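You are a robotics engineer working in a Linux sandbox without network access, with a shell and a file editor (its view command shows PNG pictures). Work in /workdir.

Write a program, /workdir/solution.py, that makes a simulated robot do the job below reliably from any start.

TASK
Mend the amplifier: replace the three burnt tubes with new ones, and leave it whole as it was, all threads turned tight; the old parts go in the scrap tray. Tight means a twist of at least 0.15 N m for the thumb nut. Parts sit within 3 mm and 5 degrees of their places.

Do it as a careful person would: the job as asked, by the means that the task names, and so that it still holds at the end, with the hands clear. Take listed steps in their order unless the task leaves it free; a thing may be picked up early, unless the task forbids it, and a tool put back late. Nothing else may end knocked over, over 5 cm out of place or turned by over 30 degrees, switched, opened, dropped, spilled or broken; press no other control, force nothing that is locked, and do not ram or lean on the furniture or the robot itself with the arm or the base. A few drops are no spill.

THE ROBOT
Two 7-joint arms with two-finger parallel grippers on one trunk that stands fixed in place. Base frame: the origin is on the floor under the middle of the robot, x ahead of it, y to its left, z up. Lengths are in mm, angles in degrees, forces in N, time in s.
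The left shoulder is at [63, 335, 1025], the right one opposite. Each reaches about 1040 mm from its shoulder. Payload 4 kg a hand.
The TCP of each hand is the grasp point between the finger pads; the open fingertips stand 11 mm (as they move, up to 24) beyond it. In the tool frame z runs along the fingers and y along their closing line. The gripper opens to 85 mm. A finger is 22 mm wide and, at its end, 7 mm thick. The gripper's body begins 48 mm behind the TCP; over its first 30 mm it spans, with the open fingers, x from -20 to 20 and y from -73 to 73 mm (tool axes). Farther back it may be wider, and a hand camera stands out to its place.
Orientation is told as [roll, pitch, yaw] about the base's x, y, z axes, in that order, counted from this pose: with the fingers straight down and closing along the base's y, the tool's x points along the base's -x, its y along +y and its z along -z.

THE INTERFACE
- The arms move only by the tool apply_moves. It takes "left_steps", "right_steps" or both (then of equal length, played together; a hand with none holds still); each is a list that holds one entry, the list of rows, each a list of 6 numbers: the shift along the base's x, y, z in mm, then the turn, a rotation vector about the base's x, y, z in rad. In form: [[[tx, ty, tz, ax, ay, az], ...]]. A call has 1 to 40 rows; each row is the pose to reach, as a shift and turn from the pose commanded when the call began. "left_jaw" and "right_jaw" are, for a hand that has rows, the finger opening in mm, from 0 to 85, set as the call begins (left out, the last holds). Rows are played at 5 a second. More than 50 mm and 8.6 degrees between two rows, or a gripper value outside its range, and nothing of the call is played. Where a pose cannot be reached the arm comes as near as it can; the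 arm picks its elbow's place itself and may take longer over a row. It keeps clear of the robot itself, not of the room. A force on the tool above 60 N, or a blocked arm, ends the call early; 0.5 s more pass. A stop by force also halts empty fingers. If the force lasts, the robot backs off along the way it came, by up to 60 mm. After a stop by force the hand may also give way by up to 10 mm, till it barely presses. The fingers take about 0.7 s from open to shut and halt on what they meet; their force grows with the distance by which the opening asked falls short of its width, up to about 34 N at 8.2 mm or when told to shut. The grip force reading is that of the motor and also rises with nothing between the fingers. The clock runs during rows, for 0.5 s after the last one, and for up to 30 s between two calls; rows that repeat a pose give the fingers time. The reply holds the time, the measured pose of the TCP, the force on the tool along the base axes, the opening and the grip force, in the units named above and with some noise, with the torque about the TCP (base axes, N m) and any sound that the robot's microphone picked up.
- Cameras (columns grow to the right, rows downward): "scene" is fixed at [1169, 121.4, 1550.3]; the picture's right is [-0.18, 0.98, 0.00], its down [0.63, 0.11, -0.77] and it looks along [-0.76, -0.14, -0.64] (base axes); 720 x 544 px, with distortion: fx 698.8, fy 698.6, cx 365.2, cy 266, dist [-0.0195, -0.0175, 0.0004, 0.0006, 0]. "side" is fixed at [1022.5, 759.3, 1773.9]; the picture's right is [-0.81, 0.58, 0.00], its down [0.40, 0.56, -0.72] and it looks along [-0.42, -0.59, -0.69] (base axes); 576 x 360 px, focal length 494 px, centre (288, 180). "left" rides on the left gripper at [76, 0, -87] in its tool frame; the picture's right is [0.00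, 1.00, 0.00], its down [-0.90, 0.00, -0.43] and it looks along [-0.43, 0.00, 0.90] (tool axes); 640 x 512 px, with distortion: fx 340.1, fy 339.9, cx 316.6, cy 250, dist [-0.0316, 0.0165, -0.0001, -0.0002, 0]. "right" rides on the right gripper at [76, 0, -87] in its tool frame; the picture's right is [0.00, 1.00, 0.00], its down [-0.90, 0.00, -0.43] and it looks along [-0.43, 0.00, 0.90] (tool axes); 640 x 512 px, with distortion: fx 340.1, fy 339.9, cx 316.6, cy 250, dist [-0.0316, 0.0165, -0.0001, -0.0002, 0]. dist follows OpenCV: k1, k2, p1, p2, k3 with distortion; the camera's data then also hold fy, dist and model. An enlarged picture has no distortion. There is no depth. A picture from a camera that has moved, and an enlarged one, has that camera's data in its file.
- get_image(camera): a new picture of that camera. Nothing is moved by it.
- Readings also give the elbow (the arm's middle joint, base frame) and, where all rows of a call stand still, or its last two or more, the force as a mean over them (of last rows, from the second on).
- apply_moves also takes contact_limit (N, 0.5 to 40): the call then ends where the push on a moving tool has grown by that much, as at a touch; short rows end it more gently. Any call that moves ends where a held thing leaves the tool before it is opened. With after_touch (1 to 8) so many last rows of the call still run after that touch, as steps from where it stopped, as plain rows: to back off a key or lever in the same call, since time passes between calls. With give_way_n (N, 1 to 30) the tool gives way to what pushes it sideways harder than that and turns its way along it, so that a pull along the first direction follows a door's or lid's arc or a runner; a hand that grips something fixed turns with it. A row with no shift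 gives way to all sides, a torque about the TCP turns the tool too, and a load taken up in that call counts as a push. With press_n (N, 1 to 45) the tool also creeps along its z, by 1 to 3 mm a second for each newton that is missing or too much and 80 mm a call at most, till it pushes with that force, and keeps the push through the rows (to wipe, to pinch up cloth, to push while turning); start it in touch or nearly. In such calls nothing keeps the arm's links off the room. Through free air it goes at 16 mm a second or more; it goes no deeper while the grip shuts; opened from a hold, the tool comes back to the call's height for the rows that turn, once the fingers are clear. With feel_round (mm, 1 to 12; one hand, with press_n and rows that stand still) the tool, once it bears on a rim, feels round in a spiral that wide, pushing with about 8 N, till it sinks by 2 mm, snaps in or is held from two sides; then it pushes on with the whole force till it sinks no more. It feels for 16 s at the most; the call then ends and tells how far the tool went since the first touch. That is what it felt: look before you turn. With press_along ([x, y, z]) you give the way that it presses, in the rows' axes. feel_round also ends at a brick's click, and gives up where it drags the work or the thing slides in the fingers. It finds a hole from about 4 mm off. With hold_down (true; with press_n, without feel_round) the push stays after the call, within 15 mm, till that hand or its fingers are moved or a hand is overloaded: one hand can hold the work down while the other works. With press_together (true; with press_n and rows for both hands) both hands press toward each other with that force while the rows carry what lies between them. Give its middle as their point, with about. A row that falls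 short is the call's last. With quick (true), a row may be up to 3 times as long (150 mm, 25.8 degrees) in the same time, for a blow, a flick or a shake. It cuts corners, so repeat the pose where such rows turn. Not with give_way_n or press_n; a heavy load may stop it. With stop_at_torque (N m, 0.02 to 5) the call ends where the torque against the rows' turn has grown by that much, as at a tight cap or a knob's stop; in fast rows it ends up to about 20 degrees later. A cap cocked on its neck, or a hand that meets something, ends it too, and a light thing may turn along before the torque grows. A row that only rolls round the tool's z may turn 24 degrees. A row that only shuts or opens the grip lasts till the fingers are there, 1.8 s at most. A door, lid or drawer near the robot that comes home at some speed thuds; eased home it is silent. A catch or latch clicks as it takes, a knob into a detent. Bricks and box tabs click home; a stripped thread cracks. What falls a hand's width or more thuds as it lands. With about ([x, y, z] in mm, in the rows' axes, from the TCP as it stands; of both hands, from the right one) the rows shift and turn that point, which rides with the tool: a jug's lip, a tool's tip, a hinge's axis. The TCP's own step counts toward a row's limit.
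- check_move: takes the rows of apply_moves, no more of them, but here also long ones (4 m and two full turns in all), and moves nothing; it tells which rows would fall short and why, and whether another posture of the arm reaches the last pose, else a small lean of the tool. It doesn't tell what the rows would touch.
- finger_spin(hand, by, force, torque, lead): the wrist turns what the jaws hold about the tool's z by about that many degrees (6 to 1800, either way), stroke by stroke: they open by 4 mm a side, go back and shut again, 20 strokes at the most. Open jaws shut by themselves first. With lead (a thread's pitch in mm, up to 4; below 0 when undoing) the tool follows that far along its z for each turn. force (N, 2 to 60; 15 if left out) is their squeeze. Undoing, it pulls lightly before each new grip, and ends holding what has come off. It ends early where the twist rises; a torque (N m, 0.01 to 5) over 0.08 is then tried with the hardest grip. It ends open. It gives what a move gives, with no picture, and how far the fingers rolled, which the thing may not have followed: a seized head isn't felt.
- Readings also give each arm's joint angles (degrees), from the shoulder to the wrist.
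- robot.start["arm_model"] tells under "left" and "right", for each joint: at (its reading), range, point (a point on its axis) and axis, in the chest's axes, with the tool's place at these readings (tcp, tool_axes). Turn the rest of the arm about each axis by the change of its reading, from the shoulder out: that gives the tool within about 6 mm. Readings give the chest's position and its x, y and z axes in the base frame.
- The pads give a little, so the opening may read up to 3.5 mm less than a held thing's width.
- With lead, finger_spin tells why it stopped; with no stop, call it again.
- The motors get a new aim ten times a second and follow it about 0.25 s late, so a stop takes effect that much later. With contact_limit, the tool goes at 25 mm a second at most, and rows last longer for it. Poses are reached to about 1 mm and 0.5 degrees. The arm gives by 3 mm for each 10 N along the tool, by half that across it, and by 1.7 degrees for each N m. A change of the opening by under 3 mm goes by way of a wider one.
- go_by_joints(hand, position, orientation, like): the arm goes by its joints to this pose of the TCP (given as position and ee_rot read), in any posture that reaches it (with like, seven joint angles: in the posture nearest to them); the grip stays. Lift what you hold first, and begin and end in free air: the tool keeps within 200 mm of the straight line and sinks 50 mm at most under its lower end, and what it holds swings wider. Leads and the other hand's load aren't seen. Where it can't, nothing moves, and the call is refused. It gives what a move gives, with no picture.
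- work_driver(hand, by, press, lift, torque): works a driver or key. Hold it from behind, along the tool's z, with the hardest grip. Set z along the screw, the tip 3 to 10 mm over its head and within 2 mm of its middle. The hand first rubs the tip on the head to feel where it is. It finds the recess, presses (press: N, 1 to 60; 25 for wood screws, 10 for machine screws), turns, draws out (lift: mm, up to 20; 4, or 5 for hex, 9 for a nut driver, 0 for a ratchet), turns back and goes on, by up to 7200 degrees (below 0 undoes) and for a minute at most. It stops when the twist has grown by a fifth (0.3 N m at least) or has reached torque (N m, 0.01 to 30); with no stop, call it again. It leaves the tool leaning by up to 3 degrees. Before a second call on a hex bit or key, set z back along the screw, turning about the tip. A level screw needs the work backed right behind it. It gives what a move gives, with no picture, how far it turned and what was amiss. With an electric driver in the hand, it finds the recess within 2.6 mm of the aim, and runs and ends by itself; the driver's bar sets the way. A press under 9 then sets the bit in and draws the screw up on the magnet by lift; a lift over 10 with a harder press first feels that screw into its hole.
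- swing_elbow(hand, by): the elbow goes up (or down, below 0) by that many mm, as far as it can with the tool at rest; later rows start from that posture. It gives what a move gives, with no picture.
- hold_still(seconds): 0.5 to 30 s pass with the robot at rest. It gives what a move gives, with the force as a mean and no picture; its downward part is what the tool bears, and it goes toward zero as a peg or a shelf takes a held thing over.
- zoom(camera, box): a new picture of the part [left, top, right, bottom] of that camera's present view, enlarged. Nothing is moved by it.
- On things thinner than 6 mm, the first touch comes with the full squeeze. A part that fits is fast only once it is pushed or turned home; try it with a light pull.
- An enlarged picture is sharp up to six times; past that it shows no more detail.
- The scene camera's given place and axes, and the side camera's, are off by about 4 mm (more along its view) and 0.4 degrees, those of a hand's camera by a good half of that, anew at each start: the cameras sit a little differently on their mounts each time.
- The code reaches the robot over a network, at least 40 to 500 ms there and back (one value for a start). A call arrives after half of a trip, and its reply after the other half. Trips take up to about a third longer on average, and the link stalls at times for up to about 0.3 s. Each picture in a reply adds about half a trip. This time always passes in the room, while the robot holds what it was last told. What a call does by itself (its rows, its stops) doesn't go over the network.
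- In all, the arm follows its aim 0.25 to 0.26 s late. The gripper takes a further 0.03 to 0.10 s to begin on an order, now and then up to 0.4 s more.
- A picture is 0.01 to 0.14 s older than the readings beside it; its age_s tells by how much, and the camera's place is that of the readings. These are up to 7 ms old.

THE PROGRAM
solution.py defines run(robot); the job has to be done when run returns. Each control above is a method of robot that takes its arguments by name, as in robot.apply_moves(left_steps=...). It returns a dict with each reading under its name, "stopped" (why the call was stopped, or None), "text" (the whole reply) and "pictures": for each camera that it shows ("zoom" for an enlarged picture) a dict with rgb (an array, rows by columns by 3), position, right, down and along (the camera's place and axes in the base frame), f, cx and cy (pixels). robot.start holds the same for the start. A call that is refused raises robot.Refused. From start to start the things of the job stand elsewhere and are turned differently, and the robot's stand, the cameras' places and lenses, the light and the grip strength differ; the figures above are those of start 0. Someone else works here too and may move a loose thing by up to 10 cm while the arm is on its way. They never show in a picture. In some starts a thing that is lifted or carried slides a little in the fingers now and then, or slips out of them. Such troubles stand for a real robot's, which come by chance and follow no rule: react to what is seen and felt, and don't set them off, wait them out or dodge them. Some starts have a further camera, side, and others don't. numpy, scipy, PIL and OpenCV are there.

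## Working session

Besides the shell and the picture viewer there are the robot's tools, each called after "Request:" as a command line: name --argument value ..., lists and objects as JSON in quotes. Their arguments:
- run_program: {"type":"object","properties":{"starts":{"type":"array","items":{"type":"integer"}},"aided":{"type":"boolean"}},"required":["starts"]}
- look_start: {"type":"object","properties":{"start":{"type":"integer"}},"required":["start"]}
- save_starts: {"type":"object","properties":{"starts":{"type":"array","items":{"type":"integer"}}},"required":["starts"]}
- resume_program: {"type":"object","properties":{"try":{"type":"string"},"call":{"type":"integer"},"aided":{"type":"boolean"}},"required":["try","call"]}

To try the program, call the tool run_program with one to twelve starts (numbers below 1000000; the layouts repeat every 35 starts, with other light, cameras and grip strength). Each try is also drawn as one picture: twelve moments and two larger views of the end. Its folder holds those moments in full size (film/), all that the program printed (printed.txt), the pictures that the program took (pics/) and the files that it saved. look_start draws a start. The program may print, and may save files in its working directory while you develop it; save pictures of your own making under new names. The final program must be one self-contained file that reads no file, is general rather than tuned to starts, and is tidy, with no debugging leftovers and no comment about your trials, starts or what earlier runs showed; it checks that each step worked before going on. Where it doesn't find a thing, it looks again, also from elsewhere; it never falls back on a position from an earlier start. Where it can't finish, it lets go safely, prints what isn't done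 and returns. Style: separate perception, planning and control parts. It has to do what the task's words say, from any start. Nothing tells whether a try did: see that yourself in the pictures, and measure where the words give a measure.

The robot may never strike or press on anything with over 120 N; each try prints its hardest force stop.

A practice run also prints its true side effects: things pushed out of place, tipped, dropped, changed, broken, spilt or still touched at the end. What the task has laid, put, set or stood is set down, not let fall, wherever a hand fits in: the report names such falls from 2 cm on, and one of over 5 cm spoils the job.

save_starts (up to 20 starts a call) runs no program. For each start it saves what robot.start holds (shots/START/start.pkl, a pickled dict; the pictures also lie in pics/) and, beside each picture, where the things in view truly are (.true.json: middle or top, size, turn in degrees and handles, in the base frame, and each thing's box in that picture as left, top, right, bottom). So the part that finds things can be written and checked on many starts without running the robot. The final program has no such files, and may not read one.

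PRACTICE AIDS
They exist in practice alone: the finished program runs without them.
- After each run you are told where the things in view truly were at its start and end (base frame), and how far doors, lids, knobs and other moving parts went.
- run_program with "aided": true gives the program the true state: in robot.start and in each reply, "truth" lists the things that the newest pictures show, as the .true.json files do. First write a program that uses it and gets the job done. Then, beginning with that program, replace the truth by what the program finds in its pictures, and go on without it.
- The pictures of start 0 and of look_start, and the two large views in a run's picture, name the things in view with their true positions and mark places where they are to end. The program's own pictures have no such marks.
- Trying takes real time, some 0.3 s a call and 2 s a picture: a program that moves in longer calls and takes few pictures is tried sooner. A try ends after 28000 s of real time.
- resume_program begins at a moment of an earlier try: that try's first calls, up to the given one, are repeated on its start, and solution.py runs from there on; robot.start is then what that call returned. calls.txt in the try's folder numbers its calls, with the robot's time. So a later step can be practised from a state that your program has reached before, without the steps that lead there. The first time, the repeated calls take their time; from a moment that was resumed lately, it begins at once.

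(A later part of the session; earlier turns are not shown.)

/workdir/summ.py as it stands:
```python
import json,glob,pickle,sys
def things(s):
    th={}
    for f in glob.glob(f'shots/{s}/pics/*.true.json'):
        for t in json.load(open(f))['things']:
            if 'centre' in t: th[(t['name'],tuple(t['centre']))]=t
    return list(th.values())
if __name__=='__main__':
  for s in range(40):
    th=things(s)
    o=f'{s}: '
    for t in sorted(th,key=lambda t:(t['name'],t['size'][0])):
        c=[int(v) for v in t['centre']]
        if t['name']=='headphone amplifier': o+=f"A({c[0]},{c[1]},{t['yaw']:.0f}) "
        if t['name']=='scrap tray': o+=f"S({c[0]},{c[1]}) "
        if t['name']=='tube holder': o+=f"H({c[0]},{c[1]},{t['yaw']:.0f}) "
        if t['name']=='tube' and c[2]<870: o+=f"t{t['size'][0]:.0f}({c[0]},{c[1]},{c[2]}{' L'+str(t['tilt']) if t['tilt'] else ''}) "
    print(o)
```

```bash
cd /workdir; cat src/54_job.py; cat dev/trace.py; cat build.sh
```

```text
class Handler:
    """Picks things up, carries them and sets them down."""

    def __init__(self, crew, planner, lookout):
        self.crew, self.planner, self.lookout, self.scene = crew, planner, lookout, planner.scene

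    def plan(self, shape, goals):
        """A hand, a hold and a stance to take a thing to one of the goals; None where there is no way."""
        thing = self.lookout.make_sure(shape)
        hands = {hand.arm: hand for hand in self.crew.hands if not hand.load}
        plan = self.planner.transfer({arm: 1.0 * (hand in self.crew.parked) for arm, hand in hands.items()}, thing, goals)
        return plan and (hands[plan[0]], *plan[1:])

    def approach(self, hand, shape, stance):
        """Bring the open fingers round a thing, after a last look at it from above."""
        thing = self.scene[shape]
        self.crew.travel(hand, self.planner.hover(hand.arm, stance.tool, thing, False), [stance.tool], stance.jaw)
        in_socket = shape.kind and self.scene.is_on(thing, AMPLIFIER) and thing.tilt < 3
        self.lookout.recheck(hand, AMPLIFIER if in_socket else shape)
        tool = self.scene[shape].pose @ thing.pose.inverse() @ stance.tool
        hover = hand.pose
        if hand.feel(hand.arm.within_reach(tool.raised(40)), tool.raised(20), tool) and hand.pose.gap(tool)[0] > 2.5:
            hand.glide(hover, speed=60.0)
            raise Astray(shape, thing.middle)
        hand.settle(tool)

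    def grasp(self, hand, shape, hold, stance):
        self.approach(hand, shape, stance)
        hand.stay(jaw=0)
        if not -3.5 < hand.opening - width_of(shape) < 2.0:
            hand.stay(jaw=stance.jaw)
            hand.rise(70)
            raise Astray(shape, self.scene[shape].middle)
        self.lift(hand, shape, hold.grip)

    def lift(self, hand, shape, grip):
        hand.load = Thing(shape, grip)
        self.scene.drop(shape)
        if hand.feel(hand.pose.raised(20), hand.arm.within_reach(hand.pose.raised(32)), speed=20.0, limit=25.0):
            self.release(hand, width_of(shape) + 10)
            raise Trouble(f"the {shape.name} does not come free")

    def carry(self, shape, goals):
        """Have a thing in hand just above one of the goals. Gives the hand and its stance at that goal."""
        if not self.crew.holder_of(shape):
            plan = self.plan(shape, goals)
            if not plan:
                raise Trouble(f"no way was found to take hold of the {shape.name}")
            self.grasp(plan[0], shape, *plan[1:])
        hand = self.crew.holder_of(shape)
        for _ in range(3):
            planned = self.planner.best_stance(hand.arm, shape, hand.load.pose, goals)
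            if not planned:
                break
            there = Thing(shape, planned.goal.world(self.scene))
            self.crew.travel(hand, self.planner.hover(hand.arm, planned.tool, there, True), [planned.tool])
            if planned.goal.base:
                self.lookout.recheck(hand, planned.goal.base)
            self.lookout.check_load(hand)
            stance = self.planner.stance(hand.arm, shape, hand.load.pose, planned.goal, 60.0)
            if stance and max(stance.tool.gap(planned.tool)) < 12:
                return hand, stance
        raise Trouble(f"the {shape.name} cannot be put in its place as it is held")

    def lower(self, hand, stance, start, end, limit, speed=10.0):
        """Come down on a stance from start mm above it till there is a touch. Gives the height that is left."""
        if not hand.feel(hand.arm.within_reach(stance.tool.raised(max(start, 30))), stance.tool.raised(start)):
            hand.settle(stance.tool.raised(start))
            hand.feel(stance.tool.raised(end), speed=speed, limit=limit)
        return self.height(hand, stance)

    @staticmethod
    def height(hand, stance):
        return hand.pose.p[2] - stance.tool.p[2]

    def set_down(self, shape, goals, too_high=6.0):
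        hand, stance = self.carry(shape, goals)
        if not -7.0 < self.lower(hand, stance, 12, -9, 3.0) < too_high:
            hand.rise(40)
            raise Trouble(f"the {shape.name} did not come down where it should")
        self.release(hand, stance.jaw, stance.goal.world(self.scene))

    def release(self, hand, jaw, pose=None):
        thing, hand.load = hand.carried(), None
        self.scene.put(Thing(thing.shape, pose or thing.pose))
        hand.stay(jaw=jaw)
        hand.rise(60)

    def put_aside(self, hand):
        """Get rid of a load safely: on a bare place of the bench, or else on what is under it."""
        shape, near = hand.load.shape, hand.carried().middle
        ways = [[np.eye(3)], [yawed(yaw) @ spin([0, 1, 0], 90) for yaw in range(0, 360, 60)]] if shape.round else [[yawed(0), yawed(90)]]
        for turns in ways:
            try:
                return self.set_down(shape, self.planner.bench_goals(shape, near, turns))
            except Trouble:
                if not hand.load:
                    raise
        hand.feel(hand.pose.raised(self.scene.level - hand.carried().skin()[:, 2].min()), limit=3.0)
        self.release(hand, width_of(shape) + 14)
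        self.lookout.sought[shape] = [self.scene[shape].middle]


class Repair:
    """The steps of the job. Each goes by what the scene holds, so it can be begun again after a mishap."""

    TRIES = 6
    NUT_THREAD, NUT_PITCH, TIGHT = 6.0, 1.0, 0.25

    def __init__(self, robot):
        self.scene = Scene(BENCH_LEVEL)
        self.planner = Planner(self.scene)
        self.crew = Crew(robot, self.planner)
        self.lookout = Lookout(self.crew, self.planner)
        self.handler = Handler(self.crew, self.planner, self.lookout)
        self.sockets = {RECTIFIER: RECTIFIER_SOCKET, POWER: POWER_SOCKET}
        self.undone = []

    def run(self):
        if self.attempt("find the amplifier", self.lookout.survey) and self.attempt("take off the thumb nut", self.take_off_nut):
            if self.attempt("take off the guard", self.take_off_guard):
                self.change_tubes()
            if self.attempt("put the guard back", self.put_on_guard):
                self.attempt("screw the thumb nut tight", self.put_on_nut)
        for hand in self.crew.hands:
            self.attempt(f"take the {hand.name} hand clear", self.crew.park, hand)
        print("\n".join(["Not done:"] + self.undone) if self.undone else "The amplifier is mended.")

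    def attempt(self, what, step, *arguments):
        """Try a step till it works. If it does not, note that and free the hands."""
        reason = None
        for _ in range(self.TRIES):
            try:
                for base in (AMPLIFIER, TRAY):
                    if base in self.scene:
                        self.lookout.make_sure(base)
                step(*arguments)
                return True
            except Astray as astray:
                self.lookout.sought[astray.shape], reason = [astray.near], astray
            except Missing as missing:
                reason = missing
                break
            except Trouble as trouble:
                reason = trouble
                self.free_hands()
        self.free_hands()
        self.undone.append(f"{what}: {reason}")
        return False

    def free_hands(self):
        for hand in self.crew.hands:
            try:
                if hand.load:
                    self.handler.put_aside(hand)
            except Astray as astray:
                self.lookout.sought[astray.shape] = [astray.near]
            except Trouble as trouble:
                print(f"The {hand.name} hand could not let go: {trouble}")

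    def sits_at(self, shape, place, within=2.5):
        """Whether a thing is believed to be at this place of the amplifier."""
        if self.crew.holder_of(shape):
            return False
        pose = self.scene[AMPLIFIER].pose.inverse() @ self.lookout.make_sure(shape).pose
        return np.linalg.norm(pose.p - place.p) < within and angle_between(pose.axis, place.axis) < 4

    def check_seat(self, hand, shape, place):
        """Look whether a part that was let go sits where it belongs."""
        seen = self.lookout.measure(hand, shape)
        if seen.support < STILL_THERE:
            raise Astray(shape, seen.middle)
        self.scene.put(seen)
        if not self.sits_at(shape, place):
            raise Trouble(f"the {shape.name} does not sit in its place")
        self.scene.put(Thing(shape, self.scene[AMPLIFIER].pose @ place))

    # ---- The thumb nut

    def take_off_nut(self):
        if self.sits_at(NUT, NUT_SEAT, self.NUT_THREAD + 3):
            self.unscrew()
        self.handler.set_down(NUT, NUT_RESTS)

    def straddle_nut(self):
        """Put the open fingers of a hand round the nut on its stud."""
        plan = self.handler.plan(NUT, NUT_RESTS if self.sits_at(NUT, NUT_SEAT) else [Goal(AMPLIFIER, NUT_SEAT)])
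        if not plan:
            raise Trouble("no hand reaches the thumb nut")
        self.handler.approach(plan[0], NUT, plan[2])
        return plan[0], plan[1]

    def spin_nut(self, hand, way, **options):
        """A few turns; the fingers first go to a height at which they cannot miss the nut or rub on the guard."""
        lowest = self.scene[AMPLIFIER].pose.point(NUT_SEAT.p) + UP * NUT_DEPTH
        z = np.clip(hand.pose.p[2], lowest[2], lowest[2] + self.NUT_THREAD + 1)
        hand.settle(Pose(self.scene[NUT].pose.at_height(z).p, turn_onto(hand.pose.axis, -UP) @ hand.pose.R))
        return hand.call("finger_spin", hand=hand.name, by=1800 * way, lead=self.NUT_PITCH * way, **options)["stopped"] or ""

    def unscrew(self):
        hand, hold = self.straddle_nut()
        for count in range(9):
            stopped = self.spin_nut(hand, -1, force=20 if count < 4 else 34)
            if stopped or count > 2:
                hand.stay(jaw=0)
                if hand.opening > width_of(NUT) - 3.5 and not hand.feel(hand.pose.raised(8), speed=8.0, limit=4.0):
                    return self.handler.lift(hand, NUT, hold.grip)
                hand.stay(jaw=width_of(NUT) + 12)
        hand.rise(60)
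        raise Trouble("the thumb nut does not come off")

    def put_on_nut(self):
        if not self.sits_at(NUT, NUT_SEAT, self.NUT_THREAD + 3):
            self.start_nut()
        hand, _ = self.straddle_nut()
        tight = any("torque asked for" in self.spin_nut(hand, 1, force=20, torque=self.TIGHT) and self.resists(hand) for _ in range(8))
        hand.stay(jaw=width_of(NUT) + 18)
        hand.rise(60)
        self.scene.put(Thing(NUT, self.scene[AMPLIFIER].pose @ NUT_SEAT))
        if not tight:
            raise Trouble("the thumb nut does not get tight")
        self.check_seat(hand, NUT, NUT_SEAT)

    def start_nut(self):
        """Sink the nut over the plain tip of the stud till it meets the thread."""
        for _ in range(3):
            hand, stance = self.handler.carry(NUT, [Goal(AMPLIFIER, NUT_SEAT)])
            if self.handler.lower(hand, stance, 24, 1, 3.0) > self.NUT_THREAD + 3.5:
                hand.feel_round(4, 6)
            if self.handler.height(hand, stance) < self.NUT_THREAD + 3.5:
                return self.handler.release(hand, stance.jaw, stance.goal.world(self.scene).raised(self.NUT_THREAD))
            hand.rise(30)
        raise Trouble("the thumb nut does not go onto its stud")

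    def resists(self, hand):
        """Whether the nut stands up to more than the twist that counts as tight."""
        hand.stay(jaw=0)
        start = hand.pose
        turns = [Pose(start.p, yawed(-1.5 * count) @ start.R) for count in range(1, 21)]
        stopped = hand.play(start, turns, stop_at_torque=self.TIGHT + 0.03) or ""
        hand.stay(jaw=width_of(NUT) + 12)
        return "torque grew" in stopped

    # ---- The guard

    def take_off_guard(self):
        self.handler.set_down(GUARD, GUARD_RESTS)

    def put_on_guard(self):
        if self.sits_at(GUARD, GUARD_SEAT):
            return
        for _ in range(3):
            hand, stance = self.handler.carry(GUARD, [Goal(AMPLIFIER, GUARD_SEAT)])
            for _ in range(2):
                if self.handler.lower(hand, stance, min(27.0, self.handler.height(hand, stance)), -4, 4.0, 15.0) > 3:
                    hand.feel_round(4, 8)
            if self.handler.height(hand, stance) < 4:
                self.handler.release(hand, stance.jaw, stance.goal.world(self.scene))
                return self.check_seat(hand, GUARD, GUARD_SEAT)
            hand.rise(30)
        raise Trouble("the guard does not go onto its posts")

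    # ---- The tubes

    def change_tubes(self):
        if self.attempt("tell which preamp tube is burnt", self.lookout.tell_preamps_apart):
            self.sockets[PREAMP] = min(PREAMP_SOCKETS, key=lambda along: abs(along - self.scene[AMPLIFIER].pose.local(self.scene[PREAMP.burnt].middle)[1]))
        empty = [kind for kind in self.sockets if self.attempt(f"scrap the {kind.burnt.name}", self.scrap, kind.burnt)]
        for kind in sorted(empty, key=self.hardship):
            self.attempt(f"put in the {kind.new.name}", self.put_in, kind)

    def hardship(self, kind):
        """Standing tubes go first: they may hide or hem in the others."""
        return (self.scene[kind.new].tilt > 5) - self.scene[kind.new].support if kind.new in self.scene else 2.0

    def scrap(self, shape):
        self.lookout.make_sure(TRAY)
        if self.crew.holder_of(shape) or not self.scene.is_on(self.lookout.make_sure(shape), TRAY):
            self.handler.set_down(shape, self.planner.tray_goals(shape), too_high=35.0)
            pins = self.scene[shape].pose
            self.scene.put(Thing(shape, Pose(pins.p, yawed(bearing(pins.axis)) @ spin([0, 1, 0], 90))))
            self.lookout.review_tray()

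    def put_in(self, kind):
        shape, place = kind.new, seat(self.sockets[kind])
        if self.sits_at(shape, place):
            return
        goals = [Goal(AMPLIFIER, place)]
        if not self.crew.holder_of(shape):
            self.make_handy(shape, goals)
        for _ in range(3):
            hand, stance = self.handler.carry(shape, goals)
            if self.plug_in(hand, stance):
                self.handler.release(hand, stance.jaw, stance.goal.world(self.scene))
                return self.check_seat(hand, shape, place)
            hand.rise(30, speed=25.0)
        raise Trouble(f"the {shape.name} does not go into its socket")

    def make_handy(self, shape, goals):
        """A tube that no hold takes to its socket is stood up first, or else laid with its top toward the robot."""
        stand, lay = [np.eye(3)], [yawed(yaw) @ spin([0, 1, 0], 92) for yaw in (150, 180, 210)]
        for _ in range(3):
            if self.handler.plan(shape, goals):
                return
            places = (self.planner.bench_goals(shape, self.scene[shape].middle, turns) for turns in (stand, lay))
            self.handler.set_down(shape, next((spots for spots in places if self.handler.plan(shape, spots)), []))
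            self.lookout.sought[shape] = [self.scene[shape].middle]

    def plug_in(self, hand, stance):
        """Push the held tube home. Gives whether it then stands up to a light pull."""
        if self.handler.lower(hand, stance, 14, -2, 4.0, 8.0) > 4:
            hand.feel_round(5, 12)
        self.push_home(hand)
        if self.handler.height(hand, stance) > 4:
            return False
        home = hand.pose
        for _ in range(5):
            hand.play(home, [home.raised(0.8)] * 2)
            if hand.force()[2] < -2.0 or hand.pose.p[2] > home.p[2] + 1.5:
                break
        holds = hand.pose.p[2] < home.p[2] + 1.5
        self.push_home(hand)
        return holds

    @staticmethod
    def push_home(hand):
        hand.feel(hand.pose.raised(-10), speed=7.0, limit=12.0)


def run(robot):
    Repair(robot).run()


# ---------------- development only
import builtins, pickle, time, traceback
np.set_printoptions(precision=1, suppress=True, linewidth=200)
LOG = []; STATE = {"t": 0.0, "truth": [], "repair": None, "where": ""}
def log(*a):
    with open("log.txt", "a") as f: builtins.print(f"{STATE['t']:.0f}", *a, file=f)
def pk(t): return (t.shape.name, t.pose.p.copy(), t.pose.R.copy(), float(t.support))
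def true_name(shape):
    if shape.kind: return ("burnt tube" if shape is shape.kind.burnt else "tube"), round(2 * shape.high[0])
    return {"guard": "tube guard", "amplifier": "headphone amplifier"}.get(shape.name, shape.name), None
def err(t):
    name, size = true_name(t.shape)
    c = [u for u in STATE["truth"] if u["name"] == name and (size is None or abs(u["size"][0] - size) < 1.1)]
    if not c: return ""
    u = min(c, key=lambda u: np.linalg.norm(u["centre"] - t.middle))
    m = t.pose.point([23.5, 0, 80]) if t.shape is AMPLIFIER else t.middle
    return f"ERR{m - u['centre']} tilt{u['tilt']}"
def st(t): return "None" if t is None else f"<{t.shape.name} {t.middle} tilt{t.tilt:.0f} b{bearing(t.pose.axis) if t.tilt > 5 else t.pose.yaw:.1f} s{t.support:.2f} {err(t)}>"
def wrap(owner, name, after=None, before=None):
    old = owner[name] if isinstance(owner, dict) else getattr(owner, name)
    def new(*a, **k):
        if before: before(*a, **k)
        t0 = time.process_time()
        r = old(*a, **k)
        STATE["dt"] = time.process_time() - t0
        if after: after(r, *a, **k)
        return r
    if isinstance(owner, dict): owner[name] = new
    else: setattr(owner, name, new)
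def called(r, hand, control, /, **k):
    STATE["t"] = r.get("time_s", STATE["t"])
    if r.get("truth") and r.get("pictures"): STATE["truth"] = [u for u in r["truth"] if "centre" in u]
    extra = [l for l in r["text"].split("\n") if l.startswith(("heard", "fingers rolled", "the left tool went", "the right tool went"))]
    s = r.get("stopped") or ""
    if control == "check_move" and "every row" not in r["text"]: log("  CHECK", r["text"][:260].replace("\n", " "))
    if control == "go_by_joints": log("  JUMP", hand.name, hand.reading("joint angles"))
    if extra or (s and "changed by as much" not in s): log("  ", control, hand.name, extra, s[:110], hand.pose.p, hand.opening)
    if r.get("pictures") and control in ("zoom", "get_image"):
        pic = dict(next(iter(r["pictures"].values())))
        pic["png"] = cv2.imencode(".png", pic.pop("rgb"))[1]
        stack = [f.name for f in traceback.extract_stack() if f.name not in ("new", "called", "call", "picture", "look", "<listcomp>", "<genexpr>")]
        pic.update(hand=hand.name, opening=hand.opening, truth=r.get("truth"), tag="/".join(stack[-3:]), t=STATE["t"], tool=(hand.pose.p, hand.pose.R),
                   load=hand.load and pk(hand.load), scene=[pk(t) for t in STATE["repair"].scene.things.values()], level=STATE["repair"].scene.level)
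        LOG.append(pic)
wrap(Hand, "call", called)
G = globals()
wrap(G, "find", lambda r, shape, *a, **k: log(f" find#{len(LOG)} {STATE['dt']:.0f}s", shape.name, *map(st, r[:3])))
wrap(G, "confirm", lambda r, thing, *a: log(f" confirm#{len(LOG) - 1}", st(r), "moved", r.pose.p - thing.pose.p))
wrap(G, "calibrate", lambda r, mount, g, near, far: log(" calibrate", len(near), st(r), mount.error.p, np.degrees(rotvec(mount.error.R)).round(2).tolist()))
wrap(G, "find_in_hand", lambda r, load, view, o: log(f" inhand#{len(LOG) - 1}", st(r), "foot", (r.pose.p - load.pose.p) @ view.tool.R, f"ang{load.pose.gap(r.pose)[1]:.1f}", "prior", err(load)))
wrap(G, "cap_brightness", lambda r, tube, *a: log(" cap", tube.shape.name, r))
wrap(Lookout, "measure", lambda r, self, hand, shape: log(f" measure#{len(LOG)}", st(r), "local", self.scene[AMPLIFIER].pose.local(r.pose.p), f"{r.tilt:.1f}"))
wrap(Planner, "transfer", lambda r, self, arms, thing, goals: log(f" plan {STATE['dt']:.0f}s", thing.shape.name, len(goals), r and (f"arm{r[0].outward:.0f} lean{angle_between(r[1].grip.axis, -UP):.0f} c{r[1].cost:.1f}+{r[2].cost:.1f} jaw{r[2].jaw:.0f} tilt{angle_between(r[2].tool.axis, -UP):.0f}")))
wrap(Handler, "carry", lambda r, self, shape, goals: log(" over", shape.name, r[0].name, r[1].tool.p, f"tilt{angle_between(r[1].tool.axis, -UP):.0f} c{r[1].cost:.1f} jaw{r[1].jaw:.0f} op{r[0].opening}", r[0].reading("joint angles").round()))
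wrap(Handler, "approach", lambda r, self, hand, shape, stance: log(" at", shape.name, hand.name, hand.pose.p, hand.reading("joint angles").round()))
wrap(Handler, "lower", lambda r, self, hand, stance, *a, **k: log(" lowered", hand.pose.p - stance.tool.p))
wrap(Handler, "release", before=lambda self, hand, jaw, pose=None: log(" release", hand.load.shape.name, hand.carried().pose.p - pose.p if pose else "", hand.reading("ft_force")))
wrap(Repair, "plug_in", lambda r, self, hand, stance: log(" plugged", r, hand.pose.p - stance.tool.p))
wrap(Repair, "resists", lambda r, self, hand: log(" resists", r, hand.reading("ft_torque").round(2).tolist()))
wrap(Repair, "attempt", lambda r, self, what, *a: r or log("FAILED", self.undone[-1]), lambda self, what, *a: log("STEP", what))
def troubled(self, *a):
    Exception.__init__(self, *a); log("TROUBLE", type(self).__name__, *a, [f.name for f in traceback.extract_stack()[-7:-1] if f.name not in ("new", "__init__")])
Trouble.__init__ = troubled
def run(robot):
    repair = STATE["repair"] = Repair(robot)
    t0 = time.process_time()
    try:
        repair.run()
    except Exception:
        log(traceback.format_exc()); builtins.print("CRASH", traceback.format_exc()[-300:])
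    finally:
        log("END cpu", time.process_time() - t0)
        pickle.dump((LOG, {h.name: (h.mount.error.p, h.mount.error.R, h.mount.bias, h.mount.wood) for h in repair.crew.hands}), open("log.pkl", "wb"))
#!/bin/sh
cd /workdir
if [ "$1" = dev ]; then cat src/*.py dev/trace.py > solution.py; else cat src/*.py > solution.py; fi
python -c "import solution" && wc -l solution.py
```

```bash
cd /workdir; cat dev/lab.py; cat dev/plantest.py; ls runs | tail -30; cat runs/016_start34/log.txt | cut -c1-260 | head -80
```

```text
import sys,glob,time,os
sys.path.insert(0,'/workdir/dev')
from util import loadlog,sheet,save
for f in sorted(glob.glob('/workdir/src/*.py')):
    exec(compile(open(f).read(),f,'exec'))
np.set_printoptions(precision=2,suppress=True,linewidth=170)
def views_of(L,mounts,*tags,hand=None):
    o=[]
    for p in L:
        if p['tag'] in tags and hand in (None,p['hand']):
            v=View(p,mounts[p['hand']],p['opening']); v.pic=p; o.append(v)
    return o
def truth(pics,name,size=None,near=None):
    for p in pics:
        for t in p['truth'] or []:
            if t['name']==name and (size is None or t['size'][0]==size) and (near is None or near(t)): return t
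def draw(view,things,zoom=1,crop=None,others=()):
    im=view.rgb.copy(); im=(255*(im/255.)**0.7).astype(np.uint8)
    im[view.clear()==0]=(im[view.clear()==0]*0.8+[0,0,40]).astype(np.uint8)
    im=cv2.resize(im,None,fx=zoom,fy=zoom,interpolation=cv2.INTER_CUBIC); al=[]
    for t in things:
        e=placed(t.outline(view,others),t.pose)
        if not len(e): continue
        tr=view.trace(e,1)[2]
        uv=(view.project(e[:,:3])[0]+0.5)*zoom-0.5; al.append(uv)
        for (u,v),q in zip(uv,tr): cv2.circle(im,(int(round(u)),int(round(v))),1 if zoom>1 else 0,(0,255,0) if q>0.3 else (255,0,255),-1)
    if crop and al:
        al=np.vstack(al); c=(al.min(0)+al.max(0))/2; h=max(np.ptp(al,axis=0).max()*crop/2,20)
        im=cv2.getRectSubPix(im,(int(2*h),int(2*h)),tuple(map(float,c)))
    return im
RUNS=sorted(glob.glob('/workdir/runs/012_*')+glob.glob('/workdir/runs/013_*'))
import pickle
def calibrated(d):
    C=pickle.load(open('/workdir/dev/cal.pkl','rb'))[d]; M={}
    for h,(p,R) in C[0].items(): M[h]=Mount(); M[h].error=Pose(p,R)
    return loadlog(d),M,Pose(C[1]*[1,1,0]+[0,0,800],C[2])
def mean_ortho(items,xr,yr,res,plane):
    X,Y=np.meshgrid(np.arange(*xr,res),np.arange(*yr,res)); P=plane(X,Y); S=0;N=1e-3
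    for v,pose in items:
        w=pose.point(P); m=v.sees(w)[...,None]; c=v.colours(w); S=S+c*m; N=N+m; v.release()
    return np.clip(255*(S/N/255)**0.7,0,255).astype(np.uint8)
from util import grid
KIND={32:RECTIFIER,30:POWER,21:PREAMP}
def rz_map(items,rs,zs,blur=0.15,shape=None,arc=80):
    S=0;N=1e-6
    for v,pose in items:
        eye=pose.local(v.camera.p); t=np.arctan2(eye[1],eye[0])+np.radians(np.linspace(-arc,arc,25))
        R,Z,T=np.meshgrid(rs,zs,t); P=pose.point(np.stack([R*np.cos(T),R*np.sin(T),Z],-1)); tan=np.stack([-np.sin(T),np.cos(T),0*T],-1)@pose.R.T
        uv,dep=v.project(P); n=unit(v.project(P+0.1*tan)[0]-uv)[...,::-1]*[-1,1]
        f=sample(v.edge_field(blur*v.f[0]/np.median(dep)),uv); d=np.stack([n[...,0]**2-n[...,1]**2,2*n[...,0]*n[...,1]],-1)
        sz=np.linalg.norm(f,axis=-1)+1e-9; q=np.clip((f*d).sum(-1)/sz,0,1)**3*sz/(sz+0.05); m=v.sees(P)
        S=S+(q*m).sum(-1); N=N+m.sum(-1); v.release()
    return S/N
def rz_show(S,rs,zs,k=5,gain=None):
    im=cv2.applyColorMap(np.clip(S*255/(gain or S.max()),0,255).astype(np.uint8),cv2.COLORMAP_INFERNO)[::-1,:,::-1]
    im=cv2.resize(np.ascontiguousarray(im),None,fx=k,fy=k,interpolation=cv2.INTER_CUBIC)
    for r in range(int(np.ceil(rs[0])),int(rs[-1])+1):
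        if r%5==0: u=int((r-rs[0])/(rs[1]-rs[0])*k+k/2); cv2.line(im,(u,0),(u,im.shape[0]),(0,110,110)); cv2.putText(im,str(r),(u,25),0,0.4,(0,255,0))
    for z in range(int(np.ceil(zs[0])),int(zs[-1])+1):
        if z%5==0: u=int((zs[-1]-z)/(zs[1]-zs[0])*k+k/2); cv2.line(im,(0,u),(im.shape[1],u),(0,110,110)); cv2.putText(im,str(z),(2,u),0,0.4,(0,255,0))
    return im
def peaks(S,rs,zs,n=10):
    m=(S==ndimage.maximum_filter(S,7)); i,j=np.nonzero(m); o=np.argsort(-S[i,j])[:n]
    return [(round(float(zs[i[k]]),2),round(float(rs[j[k]]),2),round(float(S[i[k],j[k]]),2)) for k in o]
def standing(L,size):
    t=truth(L,'tube',size,lambda t:t['centre'][2]<870)
    if t is None or t['tilt']>3: return None
    return Pose([t['centre'][0],t['centre'][1],800 if t['foot_top_z'][0]<807 else 814])
def learn(L,M,A):
    X,Y=np.meshgrid(np.arange(470,760,4.),np.arange(A.p[1]-400,A.p[1]+580,4.)); P=np.stack([X,Y,800+0*X],-1)
    for h in M: M[h].learn_wood(np.vstack([v.colours(P)[v.sees(P)] for v in views_of(L,M,'scan','over',hand=h)]))
SHAPES={s.name:s for s in [GUARD,NUT,TRAY,HOLDER,AMPLIFIER,SOUND_PREAMP.new]+[k.new for k in KINDS]+[k.burnt for k in KINDS]}
def unpk(t): return Thing(SHAPES[t[0]],Pose(t[1],t[2]),t[3])
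class Run:
    def __init__(s,d):
        s.d=d if d.startswith('/') else '/workdir/runs/'+d
        s.L,m=pickle.load(open(s.d+'/log.pkl','rb')); s.M={}
        for h,(p,R,b,w) in m.items():
            s.M[h]=Mount(); s.M[h].error=Pose(p,R); s.M[h].bias=b; s.M[h].wood=w
    def view(s,i):
        p=dict(s.L[i]); p['rgb']=cv2.imdecode(p['png'],1); v=View(p,s.M[p['hand']],p['opening']); v.pic=p; return v
    def scene(s,i):
        sc=Scene(s.L[i]['level'])
        for t in s.L[i]['scene']: sc.put(unpk(t))
        return sc
    def load(s,i):
        l=s.L[i]['load']
        return l and Thing(SHAPES[l[0]],s.view(i).tool@Pose(l[1],l[2]))
    def tagged(s,*w): return [i for i,p in enumerate(s.L) if all(x in p['tag'] for x in w)]
exec(open('/workdir/dev/lab.py').read())
sys.path.insert(0,'/workdir')
from summ import things as tr
class Flat:
    def top(self,p): return 800+0*p[:,0]
    def bare_around(self,p): return 40. if p[:,0].min()>520 and p[:,0].max()<760 else 0.
def setup(s):
    st=pickle.load(open(f'/workdir/shots/{s}/start.pkl','rb')); T=tr(s)
    chest=Pose(st['chest position'],np.array(st['chest axes']).T)
    arms={h:Kinematics(st['arm_model'][h],chest) for h in ('right','left')}
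    sc=Scene(800.); sc.relief=Flat()
    a=[t for t in T if t['name']=='headphone amplifier'][0]
    A=Pose(np.r_[a['centre'][:2],800],yawed(a['yaw']+90))@Pose([-23.5,0,0])
    sc.put(Thing(AMPLIFIER,A)); sc.put(Thing(GUARD,A@GUARD_SEAT)); sc.put(Thing(NUT,A@NUT_SEAT))
    for sh,u in ((SOUND_PREAMP.new,-82),(PREAMP.burnt,-40),(POWER.burnt,36),(RECTIFIER.burnt,82)): sc.put(Thing(sh,A@seat(u)))
    t=[t for t in T if t['name']=='scrap tray']
    sc.put(Thing(TRAY,Pose(np.r_[t[0]['centre'][:2],800],yawed(t[0]['yaw']+90)) if t else Pose([A.p[0]+20,A.p[1]-280,800])))
    t=[t for t in T if t['name']=='tube holder']
    if t: sc.put(Thing(HOLDER,Pose(np.r_[t[0]['centre'][:2],800],yawed(t[0]['yaw']+90))))
    for t in T:
        if t['name']=='tube' and t['centre'][2]<870:
            sh=KIND[int(t['size'][0])].new
            R=np.eye(3) if t['tilt']<5 else yawed(float(sys.argv[2]) if len(sys.argv)>2 else 0)@spin([0,1,0],t['tilt'])
            sc.put(Thing(sh,Pose(np.array(t['centre'])-R@sh.middle,R)))
    return arms,sc
def desc(tool): return f"{angle_between(tool.axis,-UP):.0f}"
def do(pl,arms,shape,goals,quiet=False):
    t0=time.time(); sc=pl.scene
    r=pl.transfer({a:0 for a in arms.values()},sc[shape],goals)
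    if not r: print(f' [{shape.name[:9]} NONE]',end=''); return False
    arm,hold,pick=r; place=pl.best_stance(arm,shape,hold.grip,goals)
    lean=angle_between(hold.grip.axis,[0,0,-1])
    print(f" [{shape.name[:3]}{shape.name.split()[1][:3] if ' ' in shape.name else ''} {'R' if arm is arms['right'] else 'L'} h{lean:.0f} {pick.cost:.1f}/{place.cost:.1f} {time.time()-t0:.0f}s]",end='')
    sc.put(Thing(shape,place.goal.world(sc))); return place
if __name__=='__main__':
  for s in eval(sys.argv[1]):
    arms,sc=setup(s); pl=Planner(sc); print(s,end=':')
    do(pl,arms,NUT,NUT_RESTS); do(pl,arms,GUARD,GUARD_RESTS)
    for k in KINDS:
        p=do(pl,arms,k.burnt,pl.tray_goals(k.burnt))
        if p:
            q=sc[k.burnt].pose; sc.put(Thing(k.burnt,Pose([*q.p[:2],804+k.burnt.high[0]],yawed(bearing(q.axis))@spin([0,1,0],90))))
    for k,u in sorted(zip(KINDS,(82,36,-40)),key=lambda ku:sc[ku[0].new].tilt if ku[0].new in sc else 0):
        if k.new not in sc: continue
        for i in range(3):
            if do(pl,arms,k.new,[Goal(AMPLIFIER,seat(u))]): break
            m=sc[k.new].middle
            if do(pl,arms,k.new,pl.bench_goals(k.new,m,[np.eye(3)])): continue
            do(pl,arms,k.new,pl.bench_goals(k.new,m,[yawed(y)@spin([0,1,0],92) for y in (150,180,210)]))
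    do(pl,arms,GUARD,[Goal(AMPLIFIER,GUARD_SEAT)]); do(pl,arms,NUT,[Goal(AMPLIFIER,NUT_SEAT)])
    print(flush=True)
012_start13
012_start2
012_start21
012_start28
012_start31
012_start33
012_start34
012_start5
012_start6
012_start8
013_start1
013_start17
013_start22
013_start25
013_start26
013_start29
013_start4
013_start7
014_start17
014_start22
014_start25
014_start26
014_start29
014_start4
015_start0
015_start1
016_start0
016_start1
016_start19
016_start34
0 STEP find the amplifier
44  calibrate 4 <guard [620.1  -6.6 939.3] tilt0 b-8.5 s0.61 ERR[-0.9 -0.6  1.3] tilt0> [ 1.9 -0.9  0.7] [0.15, -0.02, 0.01]
114  calibrate 4 <guard [621.   -5.6 938.6] tilt0 b-8.5 s0.63 ERR[-0.   0.4  0.6] tilt0> [ 0.5 -0.1 -7.7] [-0.1, 0.16, -0.02]
114  find#28 2s scrap tray <scrap tray [ 611.7 -275.1  815.7] tilt0 b-4.6 s0.55 >
114  find#28 10s tube holder <tube holder [627.8 266.7 813.6] tilt0 b-17.5 s0.70 ERR[-0.2 -0.3  0.6] tilt0>
114  find#28 8s new rectifier tube <new rectifier tube [697.  196.5 816.4] tilt93 b-178.8 s0.40 ERR[-1.  -0.5  0.4] tilt92>
114  find#28 7s new power tube <new power tube [729.2 267.1 814.8] tilt92 b-27.5 s0.50 ERR[-0.8 -0.9  0.8] tilt93>
114  find#28 1s new preamp tube <new preamp tube [678.6 391.2 827. ] tilt0 b-0.0 s0.52 ERR[-0.4 -0.8  1. ] tilt0>
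114 STEP take off the thumb nut
114  plan 3s thumb nut 6 arm-1 lean0 c0.0+3.2 jaw42 tilt0
153  confirm#28 <thumb nut [620.1  -6.9 951.5] tilt0 b-8.5 s0.52 ERR[-0.9 -0.9  0.5] tilt0> moved [-0.  -0.3  0. ]
161  at thumb nut right [619.7  -7.2 971. ] [ 21.  55. -32.  37.  26.  92. 131.]
232    finger_spin right ['fingers rolled: -750.0']  [620.6  -5.7 974.2] 36.0
303    finger_spin right ['fingers rolled: -720.0']  [620.4  -6.  977. ] 36.9
375    finger_spin right ['fingers rolled: -720.0']  [621.8  -5.3 980.1] 36.2
442    finger_spin right ['fingers rolled: -421.0']  [619.   -5.8 977.5] 36.2
532    finger_spin right ['fingers rolled: -488.0']  [620.3  -5.6 978.9] 36.2
550    finger_spin right ['fingers rolled: -230.0'] it has come off its thread and is still held [620.7  -5.8 983.3] 23.0
565  confirm#29 <amplifier [642.1 -10.5 880.8] tilt0 b-8.5 s0.30 ERR[-1.4 -0.6  0.8] tilt0> moved [-0.8 -0.5  0. ]
565  inhand#30 <thumb nut [684.  -17.1 889.9] tilt7 b-179.3 s0.42 ERR[ 0.  -1.1  1.9] tilt2> foot [2.1 0.  1.3] ang5.2 prior ERR[-1.5 -0.9  3.2] tilt2
569  confirm#31 <amplifier [642.2 -10.3 880.8] tilt0 b-8.5 s0.30 ERR[-1.3 -0.4  0.8] tilt0> moved [ 0.1  0.2 -0. ]
569  inhand#32 <thumb nut [683.  -17.1 890.4] tilt6 b-178.5 s0.44 ERR[-0.  -1.1  1.4] tilt1> foot [ 0.2 -0.  -0.1] ang0.5 prior ERR[-0.1 -1.1  1.4] tilt1
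569  over thumb nut right [681.3 -16.2 878.9] tilt1 c5.5 jaw33 op23.0 [ 26.  64.  -3.  25.   2.  90. -36.]
580  lowered [0.  0.2 0.8]
580  release thumb nut [0.3 0.2 0.8] [0.7 0.4 0.2]
583 STEP take off the guard
583  plan 0s guard 5 arm-1 lean15 c0.0+0.1 jaw70 tilt15
587  confirm#33 <guard [620.   -6.7 939.2] tilt0 b-8.6 s0.50 ERR[-1.  -0.7  1.2] tilt0> moved [ 0.5  0.2 -0. ]
595  at guard right [619.5  -9.  948.5] [ 13.  47. -25.  60.   6.  67.  50.]
602  confirm#34 <amplifier [642.3  -9.9 880.8] tilt0 b-7.9 s0.27 ERR[-1.2  0.1  0.8] tilt0> moved [0.  0.2 0. ]
602  inhand#35 <guard [685.8 -37.7 928.4] tilt0 b-8.7 s0.54 ERR[-0.2 -0.7  0.4] tilt0> foot [0.4 0.  0.2] ang0.3 prior ERR[-0.2 -1.1  0.6] tilt0
602  over guard right [687.  -39.  905.5] tilt15 c0.6 jaw70 op52.2 [ 11.  55. -24.  44.   7.  75.  56.]
612  lowered [ 0.5 -1.5  7.3]
613 TROUBLE Trouble the guard did not come down where it should ['run', 'run', 'attempt', 'take_off_guard', 'set_down']
613 TROUBLE Trouble the guard cannot be put in its place as it is held ['attempt', 'free_hands', 'put_aside', 'set_down', 'carry']
618  release guard  [ 0.4  0.6 -1.8]
637  find#39 4s guard <guard [683.2 -38.5 903.6] tilt0 b-8.3 s0.22 ERR[-2.8 -2.5  5.6] tilt10>
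661  find#42 7s guard <guard [ 845.  -165.4  806.3] tilt0 b-0.2 s0.26 ERR[ 159.  -129.4  -91.7] tilt10> <guard [685.7 -38.9 903.7] tilt0 b-8.9 s0.15 ERR[-0.3 -2.9  5.7] tilt10>
683  find#45 4s guard <guard [ 796.4 -183.2  806.3] tilt0 b0.5 s0.20 ERR[ 110.4 -147.2  -91.7] tilt10> <guard [ 845.4 -187.   806.2] tilt0 b-0.1 s0.19 ERR[ 159.4 -151.   -91.8] tilt10>
702  find#48 3s guard <guard [ 669.2 -158.1  903.7] tilt0 b-6.3 s0.17 ERR[ -16.8 -122.1    5.7] tilt10>
716  find#51 6s guard <guard [ 795.4 -184.9  806.3] tilt0 b0.1 s0.21 ERR[ 109.4 -148.9  -91.7] tilt10> <guard [ 844.6 -186.7  806.2] tilt0 b0.1 s0.19 ERR[ 158.6 -150.7  -91.8] tilt10>
738  find#54 3s guard <guard [ 844.  -185.8  806.3] tilt0 b-0.2 s0.22 ERR[ 158.  -149.8  -91.7] tilt10> <guard [ 796.9 -182.9  806.3] tilt0 b0.2 s0.22 ERR[ 110.9 -146.9  -91.7] tilt10>
754  find#57 3s guard <guard [ 845.5 -187.1  806.3] tilt0 b-0.1 s0.20 ERR[ 159.5 -151.1  -91.7] tilt10> <guard [ 793.6 -185.1  810.2] tilt0 b0.0 s0.18 ERR[ 107.6 -149.1  -87.8] tilt10>
780  find#60 6s guard <guard [684.1 -32.2 903.7] tilt0 b-8.0 s0.33 ERR[-1.9  3.8  5.7] tilt10> <guard [ 799.9 -154.9  806.2] tilt0 b8.4 s0.19 ERR[ 113.9 -118.9  -91.8] tilt10>
804  find#63 5s guard <guard [683.4 -35.1 903.6] tilt0 b-7.9 s0.25 ERR[-2.6  0.9  5.6] tilt10>
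831  find#66 4s guard <guard [ 844.  -185.9  806.2] tilt0 b-0.3 s0.20 ERR[ 158.  -149.9  -91.8] tilt10> <guard [ 790.8 -159.3  810.1] tilt0 b0.2 s0.15 ERR[ 104.8 -123.3  -87.9] tilt10>
860  find#69 7s guard <guard [682.2 -39.8 903.7] tilt0 b-7.2 s0.36 ERR[-3.8 -3.8  5.7] tilt10>
882  find#72 5s guard <guard [684.6 -37.6 903.7] tilt0 b-8.8 s0.16 ERR[-1.4 -1.6  5.7] tilt10>
909  find#75 6s guard <guard [683.9 -36.6 903.7] tilt0 b-8.1 s0.36 ERR[-2.1 -0.6  5.7] tilt10>
929  find#78 4s guard <guard [683.7 -34.  903.6] tilt0 b-7.7 s0.25 ERR[-2.3  2.   5.6] tilt10> <guard [ 763.6 -126.   903.6] tilt0 b-0.0 s0.21 ERR[ 77.6 -90.    5.6] tilt10>
957  find#81 6s guard <guard [ 795.  -184.2  806.3] tilt0 b0.6 s0.25 ERR[ 109.  -148.2  -91.7] tilt10> <guard [ 844.5 -186.   806.2] tilt0 b0.1 s0.19 ERR[ 158.5 -150.   -91.8] tilt10>
980  find#84 4s guard <guard [ 844.2 -186.9  806.1] tilt0 b-0.7 s0.20 ERR[ 158.2 -150.9  -91.9] tilt10> <guard [ 795.6 -184.6  806.2] tilt0 b-0.9 s0.20 ERR[ 109.6 -148.6  -91.8] tilt10>
1000  find#87 4s guard <guard [ 796.7 -183.5  806.2] tilt0 b0.2 s0.20 ERR[ 110.7 -147.5  -91.8] tilt10> <guard [ 845.4 -186.8  806.2] tilt0 b-0.1 s0.20 ERR[ 159.4 -150.8  -91.8] tilt10>
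1021  find#90 6s guard <guard [ 787.3 -184.7  806.2] tilt0 b6.2 s0.18 ERR[ 101.3 -148.7  -91.8] tilt10>
1032   CHECK right hand would fall short: row 8, 9, 10, 11, 12, 13 (row 8: joint 7 at its end (1 is at the shoulder); short by 6.0 mm and 14.0 degrees; another posture of the arm reaches the last pose)
1038 TROUBLE Trouble the right arm refused go_by_joints: it found no way there; nothing moved ['around', 'travel', 'go', 'jump', 'call']
1048   CHECK right hand would fall short: row 3, 4, 5, 6, 7, 8, 9 (row 3: joint 7 at its end (1 is at the shoulder); short by 14.0 mm and 19.0 degrees; another posture of the arm reaches the last pose)
1054 TROUBLE Trouble the right arm refused go_by_joints: it found no way there; nothing moved ['around', 'travel', 'go', 'jump', 'call']
1066   CHECK right hand would fall short: row 3, 4, 5, 6, 7, 8, 9 (row 3: joint 7 at its end (1 is at the shoulder); short by 14.0 mm and 19.0 degrees; another posture of the arm reaches the last pose)
1072 TROUBLE Trouble the right arm refused go_by_joints: it found no way there; nothing moved ['around', 'travel', 'go', 'jump', 'call']
1083   CHECK right hand would fall short: row 3, 4, 5, 6, 7, 8, 9 (row 3: joint 7 at its end (1 is at the shoulder); short by 14.0 mm and 19.0 degrees; another posture of the arm reaches the last pose)
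1102   JUMP right [ -83.3   11.3  -79.1   84.2   11.3   93.7 -114.7]
1106  find#98 4s guard <guard [683.2 -38.2 903.6] tilt0 b-8.3 s0.23 ERR[-2.8 -2.2  5.6] tilt10>
1130  find#101 8s guard <guard [ 842.7 -162.6  810.2] tilt0 b3.3 s0.17 ERR[ 156.7 -126.6  -87.8] tilt10> <guard [685.7 -39.  903.7] tilt0 b-8.6 s0.17 ERR[-0.3 -3.   5.7] tilt10>
1148   CHECK right hand would fall short: row 5, 6, 7, 8, 9, 10, 11 (row 5: joint 7 at its end (1 is at the shoulder); short by 0.0 mm and 4.0 degrees; another posture of the arm reaches the last pose)
1154 TROUBLE Trouble the right arm refused go_by_joints: it found no way there; nothing moved ['around', 'travel', 'go', 'jump', 'call']
1164   CHECK right hand would fall short: row 3, 4, 5, 6, 7, 8, 9 (row 3: joint 7 at its end (1 is at the shoulder); short by 14.0 mm and 19.0 degrees; another posture of the arm reaches the last pose)
1170 TROUBLE Trouble the right arm refused go_by_joints: it found no way there; nothing moved ['around', 'travel', 'go', 'jump', 'call']
1170 FAILED take off the guard: the right arm refused go_by_joints: it found no way there; nothing moved
1170 STEP put the guard back
1181   CHECK right hand would fall short: row 3, 4, 5, 6, 7, 8, 9 (row 3: joint 7 at its end (1 is at the shoulder); short by 14.0 mm and 19.0 degrees; another posture of the arm reaches the last pose)
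1200   JUMP right [ -83.6   11.2  -78.8   84.3   10.9   93.5 -114.3]
1204  find#108 5s guard <guard [683.1 -38.4 903.7] tilt0 b-8.3 s0.24 ERR[-2.9 -2.4  5.7] tilt10>
1230  find#111 8s guard <guard [ 844.6 -165.3  806.2] tilt0 b-0.2 s0.26 ERR[ 158.6 -129.3  -91.8] tilt10> <guard [683.9 -37.8 903.6] tilt0 b-9.0 s0.15 ERR[-2.1 -1.8  5.6] tilt10>
1254  find#114 4s guard <guard [ 796.  -186.3  806.3] tilt0 b0.1 s0.20 ERR[ 110.  -150.3  -91.7] tilt10> <guard [ 845.4 -187.1  806.2] tilt0 b-0.0 s0.19 ERR[ 159.4 -151.1  -91.8] tilt10>
1267   CHECK right hand would fall short: row 3, 4, 5, 6, 7 (row 3: joint 7 at its end (1 is at the shoulder); short by 21.0 mm and 25.0 degrees; another posture of the arm reaches the last pose)
1273 TROUBLE Trouble the right arm refused go_by_joints: it found no way there; nothing moved ['around', 'travel', 'go', 'jump', 'call']
1284   CHECK right hand would fall short: row 3, 4, 5, 6, 7, 8, 9 (row 3: joint 7 at its end (1 is at the shoulder); short by 14.0 mm and 19.0 degrees; another posture of the arm reaches the last pose)
1289 TROUBLE Trouble the right arm refused go_by_joints: it found no way there; nothing moved ['around', 'travel', 'go', 'jump', 'call']
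1301   CHECK right hand would fall short: row 3, 4, 5, 6, 7, 8, 9 (row 3: joint 7 at its end (1 is at the shoulder); short by 14.0 mm and 19.0 degrees; another posture of the arm reaches the last pose)
```

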